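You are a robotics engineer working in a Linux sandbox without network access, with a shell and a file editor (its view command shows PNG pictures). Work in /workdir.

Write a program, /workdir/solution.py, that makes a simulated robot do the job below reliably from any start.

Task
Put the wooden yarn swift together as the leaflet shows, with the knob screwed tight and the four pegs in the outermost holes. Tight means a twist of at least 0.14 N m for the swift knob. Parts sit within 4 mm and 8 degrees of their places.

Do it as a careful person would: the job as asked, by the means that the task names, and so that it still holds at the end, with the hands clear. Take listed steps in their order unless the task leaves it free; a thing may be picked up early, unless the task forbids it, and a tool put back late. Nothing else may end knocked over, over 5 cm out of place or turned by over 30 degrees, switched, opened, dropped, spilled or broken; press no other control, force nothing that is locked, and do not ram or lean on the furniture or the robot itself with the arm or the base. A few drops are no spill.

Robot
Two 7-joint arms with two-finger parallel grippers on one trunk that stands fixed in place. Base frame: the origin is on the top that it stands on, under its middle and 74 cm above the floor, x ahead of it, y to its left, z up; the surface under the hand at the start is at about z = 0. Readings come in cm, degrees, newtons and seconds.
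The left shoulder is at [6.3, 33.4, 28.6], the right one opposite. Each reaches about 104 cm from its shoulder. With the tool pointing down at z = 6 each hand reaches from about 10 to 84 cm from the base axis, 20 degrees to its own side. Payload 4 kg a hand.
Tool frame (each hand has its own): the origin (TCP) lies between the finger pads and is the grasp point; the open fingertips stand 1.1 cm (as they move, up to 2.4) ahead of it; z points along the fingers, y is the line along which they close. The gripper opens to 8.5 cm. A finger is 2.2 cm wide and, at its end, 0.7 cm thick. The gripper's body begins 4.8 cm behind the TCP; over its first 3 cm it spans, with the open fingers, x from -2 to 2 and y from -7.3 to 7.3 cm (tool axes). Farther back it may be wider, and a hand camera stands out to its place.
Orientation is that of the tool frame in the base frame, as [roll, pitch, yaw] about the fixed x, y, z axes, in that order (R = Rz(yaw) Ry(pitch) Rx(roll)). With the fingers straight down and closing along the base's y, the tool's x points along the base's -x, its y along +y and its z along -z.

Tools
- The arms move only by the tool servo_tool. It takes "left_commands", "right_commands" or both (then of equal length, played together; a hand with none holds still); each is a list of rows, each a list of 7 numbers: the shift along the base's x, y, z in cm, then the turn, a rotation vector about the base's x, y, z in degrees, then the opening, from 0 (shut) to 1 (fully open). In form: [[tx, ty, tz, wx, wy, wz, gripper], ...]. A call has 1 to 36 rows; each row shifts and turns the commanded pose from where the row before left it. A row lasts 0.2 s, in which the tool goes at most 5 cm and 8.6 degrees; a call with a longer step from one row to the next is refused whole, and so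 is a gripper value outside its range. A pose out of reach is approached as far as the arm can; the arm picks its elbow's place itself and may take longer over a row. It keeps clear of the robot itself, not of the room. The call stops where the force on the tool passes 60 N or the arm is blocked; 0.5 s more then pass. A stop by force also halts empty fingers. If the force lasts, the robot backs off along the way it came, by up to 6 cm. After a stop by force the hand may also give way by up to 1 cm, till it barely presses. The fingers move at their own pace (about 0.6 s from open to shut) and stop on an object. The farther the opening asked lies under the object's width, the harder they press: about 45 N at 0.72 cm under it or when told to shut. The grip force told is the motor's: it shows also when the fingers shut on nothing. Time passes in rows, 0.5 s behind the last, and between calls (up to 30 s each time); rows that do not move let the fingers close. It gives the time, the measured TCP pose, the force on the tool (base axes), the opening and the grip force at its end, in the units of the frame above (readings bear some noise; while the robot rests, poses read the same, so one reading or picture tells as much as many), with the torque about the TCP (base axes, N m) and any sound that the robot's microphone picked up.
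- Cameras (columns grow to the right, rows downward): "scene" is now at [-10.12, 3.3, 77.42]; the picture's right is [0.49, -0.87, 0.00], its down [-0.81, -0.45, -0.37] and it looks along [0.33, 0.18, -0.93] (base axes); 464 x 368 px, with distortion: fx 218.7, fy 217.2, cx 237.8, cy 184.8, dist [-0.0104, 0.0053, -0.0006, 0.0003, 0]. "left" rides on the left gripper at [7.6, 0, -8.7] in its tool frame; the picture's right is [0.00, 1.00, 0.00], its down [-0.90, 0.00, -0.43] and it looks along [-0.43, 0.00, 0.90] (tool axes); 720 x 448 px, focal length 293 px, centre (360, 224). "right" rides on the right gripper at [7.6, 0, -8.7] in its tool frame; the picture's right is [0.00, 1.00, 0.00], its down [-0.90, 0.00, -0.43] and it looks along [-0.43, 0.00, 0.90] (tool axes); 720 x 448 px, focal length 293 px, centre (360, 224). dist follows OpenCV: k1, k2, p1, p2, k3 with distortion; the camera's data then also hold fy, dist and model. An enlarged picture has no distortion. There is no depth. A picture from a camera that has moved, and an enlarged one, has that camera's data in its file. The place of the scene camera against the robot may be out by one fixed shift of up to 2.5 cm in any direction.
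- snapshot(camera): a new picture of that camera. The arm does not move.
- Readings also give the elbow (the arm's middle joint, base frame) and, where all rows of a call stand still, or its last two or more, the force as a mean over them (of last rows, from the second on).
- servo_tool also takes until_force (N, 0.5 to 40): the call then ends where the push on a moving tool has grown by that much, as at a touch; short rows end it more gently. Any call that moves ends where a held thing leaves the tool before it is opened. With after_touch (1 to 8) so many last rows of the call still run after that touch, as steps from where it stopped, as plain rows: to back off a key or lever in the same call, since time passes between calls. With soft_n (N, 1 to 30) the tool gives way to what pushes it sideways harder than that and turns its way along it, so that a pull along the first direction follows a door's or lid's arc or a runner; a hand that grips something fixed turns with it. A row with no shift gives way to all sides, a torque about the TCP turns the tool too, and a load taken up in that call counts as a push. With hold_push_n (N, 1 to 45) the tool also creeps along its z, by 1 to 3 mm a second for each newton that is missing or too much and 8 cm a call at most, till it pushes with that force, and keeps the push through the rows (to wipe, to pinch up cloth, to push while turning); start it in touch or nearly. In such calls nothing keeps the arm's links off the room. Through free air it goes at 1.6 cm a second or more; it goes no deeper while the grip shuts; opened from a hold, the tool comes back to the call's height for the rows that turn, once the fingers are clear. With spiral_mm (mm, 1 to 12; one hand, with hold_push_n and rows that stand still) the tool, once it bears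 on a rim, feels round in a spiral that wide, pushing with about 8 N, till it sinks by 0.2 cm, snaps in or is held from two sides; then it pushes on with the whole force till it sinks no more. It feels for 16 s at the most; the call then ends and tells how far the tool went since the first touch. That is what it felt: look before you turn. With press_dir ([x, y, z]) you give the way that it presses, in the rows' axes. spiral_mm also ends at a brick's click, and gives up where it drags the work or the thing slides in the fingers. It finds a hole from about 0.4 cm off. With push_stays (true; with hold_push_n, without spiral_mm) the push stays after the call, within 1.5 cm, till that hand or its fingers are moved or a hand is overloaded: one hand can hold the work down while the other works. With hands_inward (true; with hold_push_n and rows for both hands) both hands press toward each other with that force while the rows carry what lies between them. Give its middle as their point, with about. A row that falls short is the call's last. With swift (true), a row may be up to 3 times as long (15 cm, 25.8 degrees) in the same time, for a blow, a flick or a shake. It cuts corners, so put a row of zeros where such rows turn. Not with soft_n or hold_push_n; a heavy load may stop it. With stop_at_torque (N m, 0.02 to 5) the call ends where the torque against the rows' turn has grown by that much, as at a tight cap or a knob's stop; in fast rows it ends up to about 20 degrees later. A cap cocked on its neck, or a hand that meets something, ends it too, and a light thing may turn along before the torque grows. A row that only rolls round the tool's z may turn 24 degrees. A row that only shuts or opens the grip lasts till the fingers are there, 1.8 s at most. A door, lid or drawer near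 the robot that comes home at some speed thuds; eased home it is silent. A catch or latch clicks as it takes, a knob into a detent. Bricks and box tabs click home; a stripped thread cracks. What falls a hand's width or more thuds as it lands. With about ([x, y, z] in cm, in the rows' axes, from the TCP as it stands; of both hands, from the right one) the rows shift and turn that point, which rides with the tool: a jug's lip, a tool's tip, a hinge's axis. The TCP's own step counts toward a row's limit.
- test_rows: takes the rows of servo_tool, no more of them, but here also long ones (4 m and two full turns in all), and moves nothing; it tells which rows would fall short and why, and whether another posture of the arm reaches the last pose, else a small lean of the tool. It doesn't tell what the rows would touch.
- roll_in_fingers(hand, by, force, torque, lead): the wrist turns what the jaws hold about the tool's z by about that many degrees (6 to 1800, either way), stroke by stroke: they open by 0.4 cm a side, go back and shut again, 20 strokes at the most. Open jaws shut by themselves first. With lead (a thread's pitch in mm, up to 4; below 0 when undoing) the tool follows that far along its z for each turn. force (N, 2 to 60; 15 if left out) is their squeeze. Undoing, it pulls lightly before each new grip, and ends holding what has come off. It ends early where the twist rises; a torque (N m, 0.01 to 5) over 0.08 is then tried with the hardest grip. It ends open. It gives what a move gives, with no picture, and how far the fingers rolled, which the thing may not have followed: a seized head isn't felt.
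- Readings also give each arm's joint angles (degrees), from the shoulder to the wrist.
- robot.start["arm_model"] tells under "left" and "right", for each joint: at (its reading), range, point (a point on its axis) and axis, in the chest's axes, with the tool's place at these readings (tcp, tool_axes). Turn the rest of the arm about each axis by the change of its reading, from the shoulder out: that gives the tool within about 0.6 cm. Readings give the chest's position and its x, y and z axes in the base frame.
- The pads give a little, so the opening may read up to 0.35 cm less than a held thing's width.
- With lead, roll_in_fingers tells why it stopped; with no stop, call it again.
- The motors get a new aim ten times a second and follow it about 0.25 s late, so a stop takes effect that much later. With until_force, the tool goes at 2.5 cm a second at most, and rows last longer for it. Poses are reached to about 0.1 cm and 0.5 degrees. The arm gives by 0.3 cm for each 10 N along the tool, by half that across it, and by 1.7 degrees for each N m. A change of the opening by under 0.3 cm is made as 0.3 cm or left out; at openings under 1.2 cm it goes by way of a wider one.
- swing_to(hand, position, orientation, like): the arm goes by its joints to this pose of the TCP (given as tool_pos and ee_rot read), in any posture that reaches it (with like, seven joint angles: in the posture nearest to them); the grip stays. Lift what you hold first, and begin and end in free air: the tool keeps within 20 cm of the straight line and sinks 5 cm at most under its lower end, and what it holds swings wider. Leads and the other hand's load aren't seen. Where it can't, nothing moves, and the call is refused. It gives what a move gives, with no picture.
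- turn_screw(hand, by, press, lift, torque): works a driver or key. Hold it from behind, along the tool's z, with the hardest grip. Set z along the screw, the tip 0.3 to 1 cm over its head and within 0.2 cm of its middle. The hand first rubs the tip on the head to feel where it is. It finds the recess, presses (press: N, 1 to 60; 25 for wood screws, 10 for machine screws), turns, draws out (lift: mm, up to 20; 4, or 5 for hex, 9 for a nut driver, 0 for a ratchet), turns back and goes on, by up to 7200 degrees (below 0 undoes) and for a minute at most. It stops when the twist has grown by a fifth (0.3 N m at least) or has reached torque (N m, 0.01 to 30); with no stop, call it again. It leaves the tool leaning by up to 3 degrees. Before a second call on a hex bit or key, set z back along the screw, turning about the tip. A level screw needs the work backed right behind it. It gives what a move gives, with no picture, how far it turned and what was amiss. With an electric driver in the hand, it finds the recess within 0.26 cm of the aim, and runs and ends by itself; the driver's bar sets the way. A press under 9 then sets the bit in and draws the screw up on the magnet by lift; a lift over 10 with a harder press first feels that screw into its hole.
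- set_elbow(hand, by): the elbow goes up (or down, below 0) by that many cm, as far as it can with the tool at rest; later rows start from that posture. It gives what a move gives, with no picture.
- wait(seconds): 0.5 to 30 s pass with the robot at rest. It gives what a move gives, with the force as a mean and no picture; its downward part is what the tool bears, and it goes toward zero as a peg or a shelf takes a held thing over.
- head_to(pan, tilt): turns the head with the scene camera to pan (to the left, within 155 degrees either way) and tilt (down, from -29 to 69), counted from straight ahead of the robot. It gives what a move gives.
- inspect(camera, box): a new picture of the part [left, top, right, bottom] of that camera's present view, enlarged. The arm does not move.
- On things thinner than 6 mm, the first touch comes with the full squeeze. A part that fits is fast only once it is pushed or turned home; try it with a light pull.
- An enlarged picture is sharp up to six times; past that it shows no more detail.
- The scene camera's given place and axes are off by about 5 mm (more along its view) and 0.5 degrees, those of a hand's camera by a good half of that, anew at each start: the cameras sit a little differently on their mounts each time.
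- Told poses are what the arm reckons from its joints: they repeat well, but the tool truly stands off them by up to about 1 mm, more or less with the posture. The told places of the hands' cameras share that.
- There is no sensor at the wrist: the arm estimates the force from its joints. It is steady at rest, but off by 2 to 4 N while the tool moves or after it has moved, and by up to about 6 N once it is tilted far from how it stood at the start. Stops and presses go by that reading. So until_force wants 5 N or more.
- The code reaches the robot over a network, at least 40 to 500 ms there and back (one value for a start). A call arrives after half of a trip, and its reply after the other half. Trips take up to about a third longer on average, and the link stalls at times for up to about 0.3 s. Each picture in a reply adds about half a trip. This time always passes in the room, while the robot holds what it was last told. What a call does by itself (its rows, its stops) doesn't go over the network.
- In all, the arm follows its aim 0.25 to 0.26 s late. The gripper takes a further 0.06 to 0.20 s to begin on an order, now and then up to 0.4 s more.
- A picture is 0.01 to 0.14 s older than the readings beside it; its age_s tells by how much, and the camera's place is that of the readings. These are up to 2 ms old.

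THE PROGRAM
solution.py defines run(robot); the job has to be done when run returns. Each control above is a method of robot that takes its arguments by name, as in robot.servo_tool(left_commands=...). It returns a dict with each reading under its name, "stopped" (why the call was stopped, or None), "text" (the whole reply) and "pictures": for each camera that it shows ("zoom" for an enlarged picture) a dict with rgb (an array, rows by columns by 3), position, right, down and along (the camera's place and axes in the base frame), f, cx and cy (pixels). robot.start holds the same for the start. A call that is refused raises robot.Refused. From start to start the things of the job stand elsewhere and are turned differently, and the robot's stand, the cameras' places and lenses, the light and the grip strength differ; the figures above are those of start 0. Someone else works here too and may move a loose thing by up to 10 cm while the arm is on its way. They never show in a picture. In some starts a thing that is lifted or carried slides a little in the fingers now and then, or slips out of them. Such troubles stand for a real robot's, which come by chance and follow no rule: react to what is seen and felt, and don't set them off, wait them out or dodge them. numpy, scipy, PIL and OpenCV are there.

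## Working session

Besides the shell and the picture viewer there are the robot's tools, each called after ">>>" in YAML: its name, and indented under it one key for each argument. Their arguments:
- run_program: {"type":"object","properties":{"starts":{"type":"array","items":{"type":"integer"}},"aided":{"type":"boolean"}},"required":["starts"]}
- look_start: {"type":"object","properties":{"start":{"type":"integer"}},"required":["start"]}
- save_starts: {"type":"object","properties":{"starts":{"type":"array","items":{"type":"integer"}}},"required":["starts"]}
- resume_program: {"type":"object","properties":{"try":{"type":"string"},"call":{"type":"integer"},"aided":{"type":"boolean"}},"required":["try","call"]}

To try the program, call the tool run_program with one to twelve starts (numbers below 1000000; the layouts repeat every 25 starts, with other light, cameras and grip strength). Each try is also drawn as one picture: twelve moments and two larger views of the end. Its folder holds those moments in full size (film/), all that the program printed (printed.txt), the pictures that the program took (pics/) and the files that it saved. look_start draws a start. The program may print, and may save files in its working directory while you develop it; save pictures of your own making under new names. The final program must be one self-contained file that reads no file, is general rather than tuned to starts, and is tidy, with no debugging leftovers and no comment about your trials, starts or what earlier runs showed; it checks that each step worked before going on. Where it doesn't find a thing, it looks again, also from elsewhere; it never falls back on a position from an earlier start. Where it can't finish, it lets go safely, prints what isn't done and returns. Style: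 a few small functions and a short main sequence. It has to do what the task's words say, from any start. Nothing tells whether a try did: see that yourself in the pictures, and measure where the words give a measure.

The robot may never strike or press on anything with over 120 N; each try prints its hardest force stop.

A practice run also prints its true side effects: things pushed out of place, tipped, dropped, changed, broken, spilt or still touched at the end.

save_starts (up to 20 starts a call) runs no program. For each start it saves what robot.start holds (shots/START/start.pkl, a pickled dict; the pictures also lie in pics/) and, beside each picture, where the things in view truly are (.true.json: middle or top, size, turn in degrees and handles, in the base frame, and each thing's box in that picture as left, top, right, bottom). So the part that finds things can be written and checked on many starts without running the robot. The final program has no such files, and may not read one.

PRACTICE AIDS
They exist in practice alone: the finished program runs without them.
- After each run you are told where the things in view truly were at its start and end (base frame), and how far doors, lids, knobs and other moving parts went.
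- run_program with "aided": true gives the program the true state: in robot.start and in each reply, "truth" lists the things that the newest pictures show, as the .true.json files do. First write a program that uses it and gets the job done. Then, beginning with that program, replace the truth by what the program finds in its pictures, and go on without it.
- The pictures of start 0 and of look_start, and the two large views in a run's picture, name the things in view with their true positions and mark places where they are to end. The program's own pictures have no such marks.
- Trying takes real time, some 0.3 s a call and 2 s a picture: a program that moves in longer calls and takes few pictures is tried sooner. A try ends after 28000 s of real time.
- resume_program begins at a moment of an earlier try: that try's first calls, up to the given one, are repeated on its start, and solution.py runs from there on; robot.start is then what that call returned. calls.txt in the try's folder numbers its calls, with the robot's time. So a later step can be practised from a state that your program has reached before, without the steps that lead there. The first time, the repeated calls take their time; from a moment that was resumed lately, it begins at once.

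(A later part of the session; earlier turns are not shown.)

```bash
cd /workdir; cat src/d_hand.py src/e_plan.py; cat resume.py mkres.py res.sh dig.sh
```

```text
# ---------------------------------------------------------------- the hands

def tool(at, heading, lean):
    return Pose(np.array(at, float), attitude(heading, lean))


SEAM = 100.  # the heading that the wrist cannot turn across


def heading_of(pose):
    return (bearing(pose.axes[:, 1]) - 90 - SEAM) % 360 + SEAM - 360


WRIST, FOLDED = 31., 25.  # the wrist lies this far behind the TCP, and comes this near to the shoulder at best
SHOULDER = {'left': np.array([6., 33.4, 28.6]), 'right': np.array([6., -33.4, 28.6])}
POSTURE = {'left': [-60, 35, -55, 105, 35, 75, 150], 'right': [10, 35, -50, 105, 25, 70, 140]}
UNFOLD = {'left': tool([30, 42, 36], 25, 15), 'right': tool([26, -25, 34], 30, 15)}
REST = {'left': tool([28, 56, 22], 25, 22), 'right': tool([27, -26, 22], 25, 20)}
SURVEY = {'left': [tool([26, 50, 24], 20, 22), tool([29, 40, 18], 55, 22),
                   tool([27, 20, 22], -10, 22), tool([27, 16, 15], -45, 25)],
          'right': [tool([22, -12, 25], 45, 20), tool([27, -3, 24], -10, 15),
                    tool([27, 7, 24], 90, 10), tool([27, 13, 15], 30, 25)]}


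class Hand:
    """One arm with its gripper and camera.

    `pose` is where the next rows count from; `load` is the part in the fingers and `held` its pose in the tool's frame.
    """

    def __init__(self, robot, side):
        self.robot, self.side, self.reply = robot, side, robot.start
        self.pose, self.opening = self.measured(), 8.5
        self.mount, self.cast = np.zeros(6), np.zeros(3)
        self.load = self.held = None
        self.clear_height = 15.5

    def call(self, control, **arguments):
        try:
            self.reply = getattr(self.robot, control)(**arguments)
        except self.robot.Refused as refusal:
            raise Trouble(f'{self.side} hand: {refusal}') from None
        trail(self, control)  # DEV
        return self.reply['stopped'] or ''

    def reading(self, name):
        return np.array(self.reply[f'{self.side}_{name}'], float)

    def measured(self):
        angles = self.reading('ee_rot')
        return Pose(self.reading('tool_pos'), Rotation.from_euler('xyz', angles, degrees=True).as_matrix())

    def rows(self, path, step, swivel):
        rows = []
        for start, end in zip([self.pose, *path], path):
            shift, spin = end.at - start.at, spin_between(start, end)
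            count = int(np.ceil(max(np.linalg.norm(shift) / step, np.linalg.norm(spin) / swivel, 1e-6)))
            rows += [[*map(float, shift / count), *map(float, spin / count), self.opening / 8.5]] * count
        return rows

    def reaches(self, *path):
        if np.linalg.norm(path[-1].place([0, 0, -WRIST]) - SHOULDER[self.side]) < FOLDED:
            return False
        text = self.robot.test_rows(**{self.side + '_commands': self.rows(path, 99, 99)})['text']
        if 'short' in text: note('   unreachable', path[-1].at, text[:200])  # DEV
        return 'short' not in text

    def move(self, *path, step=4., touch=None):
        """Goes through the poses; with `touch` it stops at that force and tells whether it did."""
        rows = self.rows(path, step, 8.)
        rows = drop_hook(self, rows)  # DEV
        for first in range(0, len(rows), 36):
            stopped = self.call('servo_tool', **{self.side + '_commands': rows[first:first + 36]},
                                **({'until_force': touch} if touch else {}))
            if self.load and ('left the tool' in stopped or self.reading('width') < .4):
                self.load, stopped = None, f'the {self.load.name} slipped out'
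            if 'as much as was asked' in stopped:
                self.follow(rows[:first + int(re.search(r'row (\d+)', stopped)[1])])
                return True
            if stopped or any('out of reach' in key for key in self.reply):
                self.pose = self.measured()
                raise Trouble(f'{self.side} hand: ' + (stopped or 'out of reach'))
        aimed, got = path[-1], self.measured()  # half of the miss is made good by the next move; the rest is chance
        self.pose = Pose((aimed.at + got.at) / 2, turn(spin_between(aimed, got) / 2) @ aimed.axes)
        return False

    def follow(self, rows):
        """Books rows that a touch cut short: the commanded pose lies on the last one's line, level with the tool."""
        for row in np.array(rows):
            self.pose = Pose(self.pose.at + row[:3], turn(row[3:6]) @ self.pose.axes)
        way = row[:3] / (np.linalg.norm(row[:3]) + 1e-9)
        self.pose = self.pose.shifted(way * (way @ (self.measured().at - self.pose.at)))

    def route(self, *path):
        """The way up, across and down to the last of the poses."""
        high = [Pose(at_height(p.at, max(p.at[2], self.clear_height)), p.axes) for p in (self.pose, *path)]
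        way = high[:1]
        for start, end in zip(high, high[1:]):
            spin = heading_of(end) - heading_of(start)
            if abs(spin) > 150:
                way.append(Pose((start.at + end.at) / 2, turn(spin / 2 * UP) @ start.axes))
            way.append(end)
        return way + [path[-1]]

    def travel(self, *path):
        self.move(*self.route(*path))

    def tool_for(self, pose):
        """The tool's pose that puts the load at that pose."""
        return pose @ self.held.inverse()

    def carry(self, *path, **how):
        return self.move(*map(self.tool_for, path), **how)

    def load_pose(self):
        return self.measured() @ self.held

    def swing(self, goal):
        """Goes to a pose in the arm's most comfortable posture."""
        angles = Rotation.from_matrix(goal.axes).as_euler('xyz', degrees=True)
        self.call('swing_to', hand=self.side, position=goal.at.tolist(), orientation=angles.tolist(),
                  like=POSTURE[self.side])
        self.pose = self.measured()

    def rest(self):
        self.travel(REST[self.side])
        self.swing(REST[self.side])

    def grip(self, opening):
        self.opening = float(np.clip(opening, 0, 8.5))
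        self.move(self.pose)
        return float(self.reading('width'))

    def take_hold(self, part, pose):
        """Books the part at that pose as gripped: shut jaws centre it and bring it square to themselves."""
        held = self.measured().inverse() @ pose
        square = turn(np.degrees(np.cross(held.axes[:, 1], [0, np.sign(held.axes[1, 1]), 0])) * (part is not FOOT))
        self.load, self.held = part, Pose(square @ held.at * [1, 0, 1], square @ held.axes)

    def release(self):
        """Opens a little and draws the fingers up, off the part."""
        self.load = None
        self.grip(self.reading('width') + 1.8)
        self.move(self.pose.shifted(4 * UP), step=2)

    def look(self, at=None, times=1.7):
        """A picture, enlarged round a point if one is given."""
        if at is None:
            reply = self.robot.snapshot(camera=self.side)
        else:
            ray, half = (self.pose @ CAMERA).local(at), np.array([360, 224]) / times
            aim = np.clip(293 * ray[:2] / ray[2] + [360, 224], half, [720, 448] - half)
            reply = self.robot.inspect(camera=self.side, box=[int(v) for v in (*(aim - half), *(aim + half))])
        watch(reply)  # DEV
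        return View(reply['pictures'][self.side if at is None else 'zoom'], self.mount, self.cast)

    def look_over(self, x, y, heading):
        """Two pictures from above a stretch of the mat, a little apart."""
        views = []
        for side in (-1, 1):
            goal = tool([x + 1.5 * side, y + 4 * side, 23], heading, 20)
            if self.pose.at[2] < self.clear_height - 1:
                self.move(self.route(goal)[0])
            self.opening = 8.5
            self.travel(goal)
            views.append(self.look().without_fingers())
        return views

    def survey(self):
        """Looks round from several places and checks the camera's colours and mount against the mat."""
        pictures = []
        for pose in SURVEY[self.side]:
            self.move(pose)
            pictures.append(self.robot.snapshot(camera=self.side)['pictures'][self.side])
        self.cast = colour_cast(pictures)
        views = [View(picture, self.mount, self.cast).without_fingers() for picture in pictures]
        self.mount = calibrate(views)
        note(self.side, 'mount', self.mount, calibrate.debug)  # DEV
        return views


# ---------------------------------------------------------------- room to move

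CARRY_HEIGHT = 12.
POSTS = (([6., 33.4], 5.), ([6., -33.4], 5.), ([0., 0.], 5.), ([4., 0.], 4.5))


def room(leaflet, points):
    """How far points are, sideways, from the robot's own posts and from the leaflet, whose face slopes back."""
    x, y, z = np.moveaxis(leaflet.local(points), -1, 0)
    before, beside = LEAFLET.slope * z - x, np.abs(y) - LEAFLET.width / 2 - 1
    gap = np.hypot(np.maximum(before, 0), np.maximum(beside, 0)) + np.minimum(np.maximum(before, beside), 0)
    return np.min([gap] + [np.linalg.norm(points[..., :2] - at, axis=-1) - radius for at, radius in POSTS], 0)


def plan_carry(bar, start, goal, leaflet):
    """Level poses that take a bar in the left hand from start to goal, clear of the posts and the leaflet."""
    axes = [np.arange(6., 42, 1.5), np.arange(0., 72, 1.5), np.arange(-120., 121, 6)]
    nodes = np.stack(np.meshgrid(*axes, indexing='ij'), -1)
    heading = np.moveaxis(np.array([np.cos(np.radians(nodes[..., 2])), np.sin(np.radians(nodes[..., 2])), 0 * nodes[..., 2]]), 0, -1)
    middle = nodes * [1, 1, 0] + CARRY_HEIGHT * UP
    spine = middle + np.multiply.outer(np.linspace(-1, 1, 15) * (bar.length / 2 - 1), heading)
    wrist = middle + 16.3 * heading + 31.6 * UP - SHOULDER['left']
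    twist = nodes[..., 2] - np.degrees(np.arctan2(wrist[..., 1], wrist[..., 0]))
    spare = np.min([room(leaflet, spine).min(0) - bar.width / 2 - .3,
                    np.linalg.norm(wrist, axis=-1) - FOLDED, (twist + 45) / 5], 0)
    toll = np.maximum(0, 5 - spare) ** 2 / 3 + 300 * (spare < .5)
    first, last = (tuple(np.abs(axis - v).argmin() for axis, v in zip(axes, [*p.at[:2], p.yaw])) for p in (start, goal))
    steps = np.stack(np.meshgrid(*[[-1, 0, 1]] * 3, indexing='ij'), -1)
    cost = np.full(toll.shape, 1e9)
    cost[last] = 0
    for _ in range(150):
        cost = np.minimum(cost, toll + grey_erosion(cost, structure=-np.linalg.norm(steps, axis=-1), mode='nearest'))
    cells = [first]
    while cells[-1] != last:
        options = np.clip(cells[-1] + steps.reshape(-1, 3), 0, np.array(cost.shape) - 1)
        cells.append(tuple(min(options, key=lambda c: cost[tuple(c)] + np.linalg.norm(c - cells[-1]) * .99)))
    note('   carry spare %.1f' % min(spare[c] for c in cells), [nodes[c].tolist() for c in cells[::4]])  # DEV
    way = np.array([[*start.at[:2], start.yaw]] + [nodes[c] for c in cells[1:-1]] + [[*goal.at[:2], goal.yaw]])
    way[1:-1] = (way[:-2] + way[1:-1] + way[2:]) / 3
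    return [level([x, y, CARRY_HEIGHT], yaw) for x, y, yaw in way]



def clearance(pose, opening, points):
    """Roughly how far the gripper and its camera stay from the points."""
    x, y, z = pose.local(points).T
    thick, wide = np.interp(z, [-8.5, -7.8, -2, -1], [4.5, 2, 2, 1.1]), np.interp(z, [-4.8, 0], [7.3, opening / 2 + 1.2])
    camera = np.linalg.norm(points - pose.place(CAMERA.at), axis=1) - 4
    return min(np.max([np.abs(x) - thick, np.abs(y) - wide, z - 2.4], 0).min(), camera.min())

def resume(robot):
    robot.start = robot.wait(seconds=.5)
    b = Bench(robot)
    parts = {p.name: p for p in (FOOT, CROSS_FOOT, LOWER_ARM, UPPER_ARM, COLLAR, WASHER, KNOB, PEG)}
    for h in (b.left, b.right):
        h.opening = 0 if h.reading('gripper_force') > 10 else float(h.reading('width'))
        h.mount = np.array(STATE[h.side]); h.cast = colour_cast([h.look().picture])
    b.leaflet = level(*STATE['leaflet'])
    b.site = level([np.clip(room(b.leaflet, np.array([26., 15.5, 5.])) + 4, 16, 18), 15.5, 0], -90); b.swift = b.site
    b.done = STEPS[:len(STATE['fitted'])]
    if b.done: b.swift = level(at_height([at for n, at, y in STATE['fitted'] if n != 'peg'][-1], 0), STATE['arms'][1] - 90 if 'arms' in STATE else STATE['fitted'][0][2])
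    if len(b.done) > 6: b.right.clear_height = 20.5
    return b
def text(r): return ' | '.join(l for l in r['text'].split('\n') if not l.startswith(('left_', 'chest', 'head', 'right_elbow', 'right_joint', 'truth')))[:900]

def go_on(robot, count=99):
    bench = resume(robot)
    try:
        bench.let_go()
        for step in STEPS[len(bench.done):][:count]: bench.see_to(step)
    except Trouble as trouble:
        note('GAVE UP', trouble); bench.let_go()
# usage: mkres.py RUN LINE_REGEX -> prints STATE for resume.py (state as of the first log line that matches)
import sys,re,numpy as np
run,upto=sys.argv[1],sys.argv[2]
L=open(f'runs/{run}/log.txt').read().split('\n')
L=L[:[i for i,l in enumerate(L) if re.search(upto,l)][0]]
vec=lambda s:[float(x) for x in s.split()]
S={'fitted':[]}; cur=None; last={}
for l in L+['== end']:
    m=re.match(r'(left|right) mount \[(.*?)\]',l)
    if m: S[m[1]]=vec(m[2])
    m=re.match(r'found leaflet \[(.*?)\] yaw (\S+)',l)
    if m: S['leaflet']=(vec(m[1]),float(m[2]))
    m=re.match(r'   refind ([a-z ]+) \[(.*?)\] yaw (\S+)',l)
    if m: last[m[1]]=(vec(m[2]),float(m[3]))
    if l=='NOT SEATED': cur=None
    if l.startswith('== '):
        if cur: S['fitted'].append((cur,*last[cur]))
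        if cur=='knob': S['arms']=last['upper arm']
        cur=l[3:]
print('STATE =',S)
#!/bin/bash
cd /workdir; (python3 mkres.py "$1" "$2"; cat resume.py exp.py) > e.py; head -1 e.py; ./build.sh e.py
#!/bin/bash
grep -E "^==|TROUBLE|NOT SEATED|pecks|GAVE|DROPPING|proud|^   left |peg (aim|depth)|   roll|knob touch|   grip |unreach${2:+|$2}" /workdir/runs/$1/log.txt | cut -c1-${3:-170}
```

>>> run_program:
  starts: [6]
  aided: true

```text
start 6: the program ran to its end; ended at 857 s after 365 calls; force stops 0; side effects: none; picture: runs/029_start6/film.png
truly, at the start (base frame, cm): swift foot middle [16.3, 18.5, 3.9], turned -91.0 degrees; cross foot middle [18.5, 44.5, 1.9], turned 5.0 degrees; swift arm middle [17.8, 51.5, 1.7], turned 5.0 degrees; swift arm middle [17.2, 58.1, 1.7], turned 5.0 degrees; wooden collar middle [7.9, -11.8, 3.2], turned -95.0 degrees; nylon washer middle [8.3, -19.8, 3.2], turned -95.0 degrees; yarn peg middle [20.4, -12.8, 5.6], turned -95.0 degrees; yarn peg middle [25.9, -13.3, 5.6], turned -95.0 degrees; yarn peg middle [19.7, -20.8, 5.6], turned -95.0 degrees; yarn peg middle [25.2, -21.2, 5.6], turned -95.0 degrees; swift knob middle [14.4, -12.8, 3.0], turned -95.0 degrees; yarn swift leaflet middle [53.2, 14.4, 13.3], turned -94.0 degrees; peg rack board middle [16.1, -16.5, 1.5], turned -95.0 degrees; long parts board middle [17.9, 51.1, 0.4], turned -85.0 degrees
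truly, at the end (base frame, cm): swift foot middle [17.7, 15.6, 3.9], turned -93.0 degrees; cross foot middle [17.7, 15.5, 1.1], turned -3.0 degrees; swift arm middle [17.7, 15.6, 5.8], turned -92.0 degrees; swift arm middle [17.7, 15.6, 5.8], turned -2.0 degrees; wooden collar middle [17.8, 15.6, 3.3], turned -142.0 degrees; yarn peg middle [35.7, 14.8, 10.1], turned -107.0 degrees; yarn peg middle [16.9, -2.4, 10.1], turned -107.0 degrees; yarn peg middle [-0.3, 16.3, 10.1], turned -108.0 degrees; yarn peg middle [18.5, 33.6, 10.1], turned 163.0 degrees; swift knob middle [17.7, 15.6, 7.7], turned -63.0 degrees; long parts board middle [17.9, 51.1, 0.4], turned -85.0 degrees; peg rack board middle [16.1, -16.5, 1.5], turned -95.0 degrees; yellow t-shirt middle [52.1, -42.2, -0.1], its own corners (two of the hem, then the upper outer ends) [[28.9, -25.9, 0.2], [28.9, -59.2, 0.2], [63.3, -60.4, -8.7], [63.6, -17.3, 0.3]], the middle of its top edge [72.4, -42.5, 0.2], 100% lying open
The swift is together.
```

View /workdir/runs/029_start6/film.png

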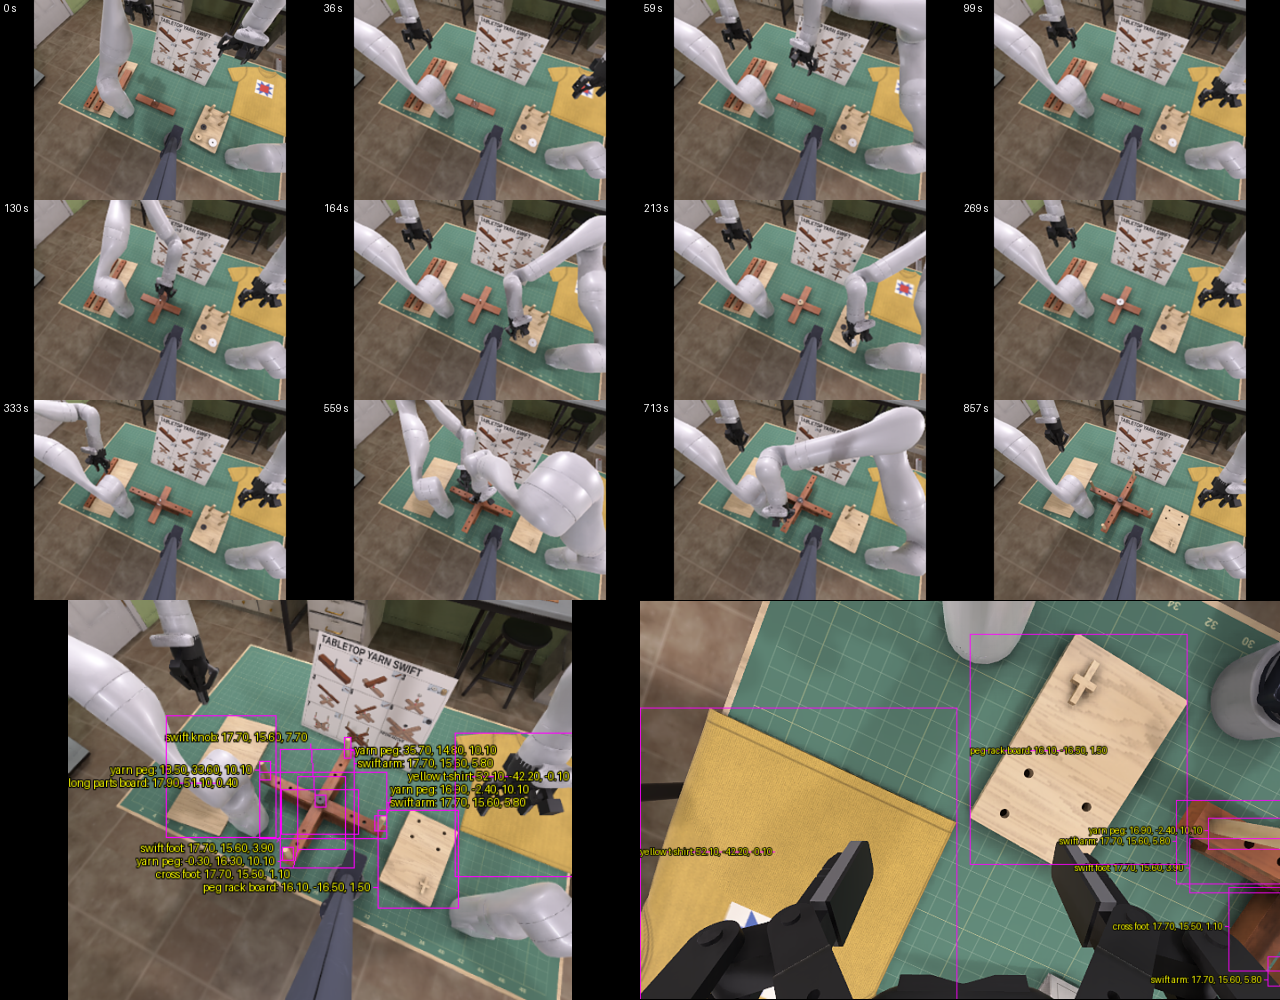

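```bash
cd /workdir; ./dig.sh 029_start6; cat runs/029_start6/printed.txt | tail -5
```

```text
== swift foot
   grip swift foot heading 45 lean 0 fitting_grips
   proud 0.01 tilt 0.0
== cross foot
   grip cross foot heading 5 lean 22 fitting_grips
   pecks 0
   left -0.03
   proud 0.03 tilt 0.0
== collar
   grip collar heading 45 lean 37 fitting_grips
   pecks 0
   left 0.08
   proud 0.26 tilt 0.0
== washer
   grip washer heading 45 lean 37 fitting_grips
   pecks 2
   left -0.10
   proud 0.27 tilt 0.0
== lower arm
   grip lower arm heading 5 lean 22 fitting_grips
   pecks 2
   left 0.00
   proud -0.04 tilt 0.1
== upper arm
   grip upper arm heading 5 lean 22 fitting_grips
   pecks 2
   left 0.16
   proud -0.02 tilt 0.1
== knob
   grip knob heading 10 lean 15 other_grips
   grip knob heading 10 lean 0 fitting_grips
   knob touch [17.91 15.72  7.64]
   roll 373.0 the twist at the wrist rose to the torque asked for
   proud -0.17 tilt 0.0
== peg
   grip peg heading 45 lean 15 fitting_grips
   peg aim error [-0.13 -0.49]
   peg depth 4.29 [-0.24 -0.05]
   proud 0.03 tilt 0.0
== peg
   grip peg heading 45 lean 15 fitting_grips
   peg aim error [ 0.28 -0.35]
   peg depth 4.29 [-0.42  0.14]
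   proud 0.05 tilt 0.2
== peg
   grip peg heading 30 lean 15 fitting_grips
   peg aim error [-0.01  0.45]
   peg depth 4.25 [-0.83  0.42]
   proud -0.02 tilt 0.3
== peg
   grip peg heading 45 lean 15 fitting_grips
   peg aim error [-0.23  0.41]
   peg depth 4.33 [0.1  0.29]
   proud -0.04 tilt 0.3
   proud 0.02 tilt 0.1
   proud 0.04 tilt 0.2
   proud -0.05 tilt 0.3
The swift is together.
```

>>> run_program:
  starts: [7,8,9]
  aided: true

```text
start 7: the program ran to its end; ended at 1125 s after 517 calls; force stops 0; side effects: none; picture: runs/030_start7/film.png
truly, at the start (base frame, cm): swift foot middle [16.7, 15.1, 3.9], turned -80.0 degrees; cross foot middle [19.2, 42.0, 1.9], turned -1.0 degrees; swift arm middle [19.3, 49.0, 1.7], turned -1.0 degrees; swift arm middle [19.4, 55.6, 1.7], turned -1.0 degrees; wooden collar middle [6.5, -10.2, 3.2], turned -94.0 degrees; nylon washer middle [6.9, -18.3, 3.2], turned -94.0 degrees; yarn peg middle [19.0, -11.1, 5.6], turned -94.0 degrees; yarn peg middle [24.4, -11.5, 5.6], turned -94.0 degrees; yarn peg middle [18.4, -19.1, 5.6], turned -94.0 degrees; yarn peg middle [23.9, -19.4, 5.6], turned -94.0 degrees; swift knob middle [12.9, -11.2, 3.0], turned -94.0 degrees; yarn swift leaflet middle [48.9, 13.4, 13.3], turned -106.0 degrees; peg rack board middle [14.7, -14.8, 1.5], turned -94.0 degrees; long parts board middle [19.3, 48.6, 0.4], turned -91.0 degrees; yellow t-shirt middle [52.1, -42.2, -0.1], its own corners (two of the hem, then the upper outer ends) [[28.9, -25.9, 0.2], [28.9, -59.2, 0.2], [63.3, -60.4, -8.7], [63.6, -17.3, 0.3]], the middle of its top edge [72.4, -42.5, 0.2], 100% lying open
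truly, at the end (base frame, cm): swift foot middle [18.2, 15.4, 3.9], turned -92.0 degrees; cross foot middle [18.1, 15.4, 1.1], turned -2.0 degrees; swift arm middle [18.2, 15.4, 5.8], turned -92.0 degrees; swift arm middle [18.2, 15.4, 5.8], turned -2.0 degrees; wooden collar middle [18.2, 15.4, 3.3], turned -141.0 degrees; yarn peg middle [36.2, 14.7, 10.1], turned -78.0 degrees; yarn peg middle [17.6, -2.5, 10.1], turned -107.0 degrees; yarn peg middle [18.8, 33.4, 10.1], turned 163.0 degrees; yarn peg middle [0.3, 16.0, 10.1], turned -117.0 degrees; swift knob middle [18.2, 15.4, 7.7], turned -106.0 degrees; long parts board middle [19.3, 48.6, 0.4], turned -91.0 degrees; peg rack board middle [14.7, -14.8, 1.5], turned -94.0 degrees; yellow t-shirt middle [52.1, -42.2, -0.1], its own corners (two of the hem, then the upper outer ends) [[28.9, -25.9, 0.2], [28.9, -59.2, 0.2], [63.3, -60.4, -8.7], [63.6, -17.3, 0.3]], the middle of its top edge [72.4, -42.5, 0.2], 100% lying open
cross foot: the cross foot is not where it was expected
lower arm: left hand: the lower arm slipped out
lower arm: left hand: the lower arm slipped out
The swift is together.

start 8: the program ran to its end; ended at 930 s after 381 calls; force stops 0; side effects: none; picture: runs/030_start8/film.png
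truly, at the start (base frame, cm): swift foot middle [16.4, 13.1, 3.9], turned -94.0 degrees; cross foot middle [19.9, 46.3, 1.9], turned 1.0 degrees; swift arm middle [19.7, 53.3, 1.7], turned 1.0 degrees; swift arm middle [19.6, 59.9, 1.7], turned 1.0 degrees; wooden collar middle [6.1, -14.6, 3.2], turned -80.0 degrees; nylon washer middle [8.5, -22.3, 3.2], turned -80.0 degrees; yarn peg middle [18.4, -12.4, 5.6], turned -80.0 degrees; yarn peg middle [23.8, -11.5, 5.6], turned -80.0 degrees; yarn peg middle [19.8, -20.3, 5.6], turned -80.0 degrees; yarn peg middle [25.2, -19.3, 5.6], turned -80.0 degrees; swift knob middle [12.6, -13.9, 3.0], turned -80.0 degrees; yarn swift leaflet middle [51.4, 18.9, 13.3], turned -81.0 degrees; peg rack board middle [15.2, -17.0, 1.5], turned -80.0 degrees; yellow t-shirt middle [52.1, -42.2, -0.1], its own corners (two of the hem, then the upper outer ends) [[28.9, -25.9, 0.2], [28.9, -59.2, 0.2], [63.3, -60.4, -8.7], [63.6, -17.3, 0.3]], the middle of its top edge [72.4, -42.5, 0.2], 100% lying open
truly, at the end (base frame, cm): swift foot middle [17.4, 15.3, 3.9], turned -92.0 degrees; cross foot middle [17.4, 15.3, 1.1], turned -3.0 degrees; swift arm middle [17.4, 15.2, 5.8], turned -95.0 degrees; swift arm middle [17.4, 15.3, 5.8], turned -5.0 degrees; wooden collar middle [17.4, 15.3, 3.3], turned -142.0 degrees; yarn peg middle [19.0, 33.2, 10.1], turned 174.0 degrees; yarn peg middle [-0.6, 16.9, 10.1], turned -105.0 degrees; yarn peg middle [15.7, -2.7, 10.1], turned -96.0 degrees; yarn peg middle [35.3, 13.6, 10.1], turned -95.0 degrees; swift knob middle [17.4, 15.3, 7.7], turned -47.0 degrees; long parts board middle [19.8, 52.9, 0.4], turned -89.0 degrees; peg rack board middle [15.2, -17.0, 1.5], turned -80.0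 degrees; yellow t-shirt middle [52.1, -42.2, -0.1], its own corners (two of the hem, then the upper outer ends) [[28.9, -25.9, 0.2], [28.9, -59.2, 0.2], [63.3, -60.4, -8.7], [63.6, -17.3, 0.3]], the middle of its top edge [72.4, -42.5, 0.2], 100% lying open
The swift is together.

start 9: the program ran to its end; ended at 958 s after 422 calls; force stops 0; side effects: none; picture: runs/030_start9/film.png
truly, at the start (base frame, cm): swift foot middle [15.9, 17.9, 3.9], turned -93.0 degrees; cross foot middle [19.6, 43.4, 1.9], turned 2.0 degrees; swift arm middle [19.3, 50.4, 1.7], turned 2.0 degrees; swift arm middle [19.1, 57.0, 1.7], turned 2.0 degrees; wooden collar middle [9.0, -9.6, 3.2], turned -95.0 degrees; nylon washer middle [9.3, -17.7, 3.2], turned -95.0 degrees; yarn peg middle [21.5, -10.7, 5.6], turned -95.0 degrees; yarn peg middle [26.9, -11.2, 5.6], turned -95.0 degrees; yarn peg middle [20.8, -18.7, 5.6], turned -95.0 degrees; yarn peg middle [26.2, -19.1, 5.6], turned -95.0 degrees; swift knob middle [15.4, -10.7, 3.0], turned -95.0 degrees; yarn swift leaflet middle [53.6, 13.4, 13.3], turned -79.0 degrees; peg rack board middle [17.1, -14.3, 1.5], turned -95.0 degrees; long parts board middle [19.4, 50.0, 0.4], turned -88.0 degrees
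truly, at the end (base frame, cm): swift foot middle [18.0, 15.4, 3.9], turned -92.0 degrees; cross foot middle [18.0, 15.4, 1.1], turned -3.0 degrees; swift arm middle [18.1, 15.4, 5.8], turned -92.0 degrees; swift arm middle [18.0, 15.4, 5.8], turned -2.0 degrees; wooden collar middle [18.0, 15.4, 3.3], turned -143.0 degrees; yarn peg middle [36.1, 14.8, 10.1], turned -110.0 degrees; yarn peg middle [0.1, 16.1, 10.1], turned -116.0 degrees; yarn peg middle [17.4, -2.6, 10.1], turned -110.0 degrees; yarn peg middle [18.7, 33.4, 10.1], turned 161.0 degrees; swift knob middle [18.0, 15.4, 7.7], turned -62.0 degrees; long parts board middle [19.4, 50.0, 0.4], turned -88.0 degrees; peg rack board middle [17.1, -14.3, 1.5], turned -95.0 degrees; yellow t-shirt middle [52.1, -42.2, -0.1], its own corners (two of the hem, then the upper outer ends) [[28.9, -25.9, 0.2], [28.9, -59.2, 0.2], [63.3, -60.4, -8.7], [63.6, -17.3, 0.3]], the middle of its top edge [72.4, -42.5, 0.2], 100% lying open
cross foot: the cross foot is not where it was expected
The swift is together.
```

```bash
cd /workdir; for s in 7 8 9; do echo "--- $s"; ./dig.sh 030_start$s | grep -vE "grip peg|peg aim|^   left"; done
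```

```text
--- 7
== swift foot
   grip swift foot heading 45 lean 0 fitting_grips
   proud 0.01 tilt 0.0
== cross foot
   grip cross foot heading -1 lean 22 fitting_grips
TROUBLE the cross foot is not where it was expected
NOT SEATED
== cross foot
   grip cross foot heading -0 lean 22 fitting_grips
   pecks 4
   proud 0.10 tilt 0.0
== collar
   grip collar heading 45 lean 37 fitting_grips
   pecks 4
   proud 0.12 tilt 0.0
== washer
   grip washer heading 45 lean 37 fitting_grips
   pecks 4
   proud 0.09 tilt 0.0
== lower arm
   grip lower arm heading -1 lean 22 fitting_grips
TROUBLE left hand: the lower arm slipped out
NOT SEATED
== lower arm
   grip lower arm heading -6 lean 22 fitting_grips
TROUBLE left hand: the lower arm slipped out
NOT SEATED
== lower arm
   grip lower arm heading -6 lean 22 fitting_grips
   pecks 2
   proud 0.03 tilt 0.1
== upper arm
   grip upper arm heading -1 lean 22 fitting_grips
   pecks 2
   proud 0.04 tilt 0.0
== knob
   grip knob heading 10 lean 15 other_grips
   grip knob heading 55 lean 0 fitting_grips
   knob touch [18.24 15.52  7.66]
   roll 373.0 the twist at the wrist rose to the torque asked for
   proud 0.04 tilt 0.0
== peg
   peg depth 4.27 [-0.63  0.3 ]
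   proud -0.02 tilt 0.2
== peg
   peg depth 4.30 [-1.22  0.29]
   proud -0.00 tilt 0.2
== peg
   peg depth 4.30 [-0.96 -0.23]
   proud -0.09 tilt 0.2
== peg
   peg depth 6.50 [0.32 0.73]
   peg depth 4.29 [0.43 0.63]
   proud 0.03 tilt 0.2
   proud -0.04 tilt 0.2
   proud 0.03 tilt 0.2
   proud -0.08 tilt 0.2
--- 8
== swift foot
   grip swift foot heading 45 lean 0 fitting_grips
   proud 0.00 tilt 0.0
== cross foot
   grip cross foot heading 1 lean 22 fitting_grips
   pecks 1
   proud 0.13 tilt 0.0
== collar
   grip collar heading 60 lean 37 fitting_grips
   pecks 3
   proud 0.10 tilt 0.0
== washer
   grip washer heading 60 lean 37 fitting_grips
   pecks 5
   proud 0.06 tilt 0.0
== lower arm
   grip lower arm heading 1 lean 22 fitting_grips
   pecks 0
   proud 0.03 tilt 0.1
== upper arm
   grip upper arm heading 1 lean 22 fitting_grips
   pecks 1
   proud 0.24 tilt 0.0
== knob
   grip knob heading 10 lean 15 other_grips
   grip knob heading 10 lean 0 fitting_grips
   knob touch [17.62 15.35  7.57]
   roll 380.0 the twist at the wrist rose to the torque asked for
   proud 0.17 tilt 0.0
== peg
   peg depth 4.27 [0.67 0.22]
   proud 0.01 tilt 0.2
== peg
   peg depth 4.28 [ 0.36 -0.13]
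   proud 0.11 tilt 0.3
== peg
   peg depth 4.30 [ 0.35 -0.01]
   proud 0.05 tilt 0.2
== peg
   peg depth 4.31 [0.09 0.65]
   proud 0.09 tilt 0.2
   proud 0.04 tilt 0.1
   proud 0.05 tilt 0.3
   proud 0.06 tilt 0.2
--- 9
== swift foot
   grip swift foot heading 45 lean 0 fitting_grips
   proud 0.01 tilt 0.0
== cross foot
   grip cross foot heading 2 lean 22 fitting_grips
TROUBLE the cross foot is not where it was expected
NOT SEATED
== cross foot
   grip cross foot heading 2 lean 22 fitting_grips
   pecks 0
   proud 0.11 tilt 0.0
== collar
   grip collar heading 45 lean 37 fitting_grips
   pecks 1
   proud 0.19 tilt 0.0
== washer
   grip washer heading 45 lean 37 fitting_grips
   pecks 1
   proud 0.10 tilt 0.0
== lower arm
   grip lower arm heading 2 lean 22 fitting_grips
   pecks 0
   proud -0.04 tilt 0.1
== upper arm
   grip upper arm heading 2 lean 22 fitting_grips
   pecks 4
   proud 0.29 tilt 0.0
== knob
   grip knob heading 10 lean 0 fitting_grips
   knob touch [18.09 15.54  7.69]
   roll 373.0 the twist at the wrist rose to the torque asked for
   proud -0.01 tilt 0.0
== peg
   peg depth 4.24 [0.46 0.58]
   proud -0.01 tilt 0.3
== peg
   peg depth 4.31 [-0.19  0.49]
   proud 0.03 tilt 0.2
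== peg
   peg depth 4.34 [-0.06  0.19]
   proud -0.04 tilt 0.2
== peg
   peg depth 4.32 [0.03 0.29]
   proud -0.02 tilt 0.2
   proud 0.01 tilt 0.1
   proud -0.03 tilt 0.1
   proud 0.04 tilt 0.2
```

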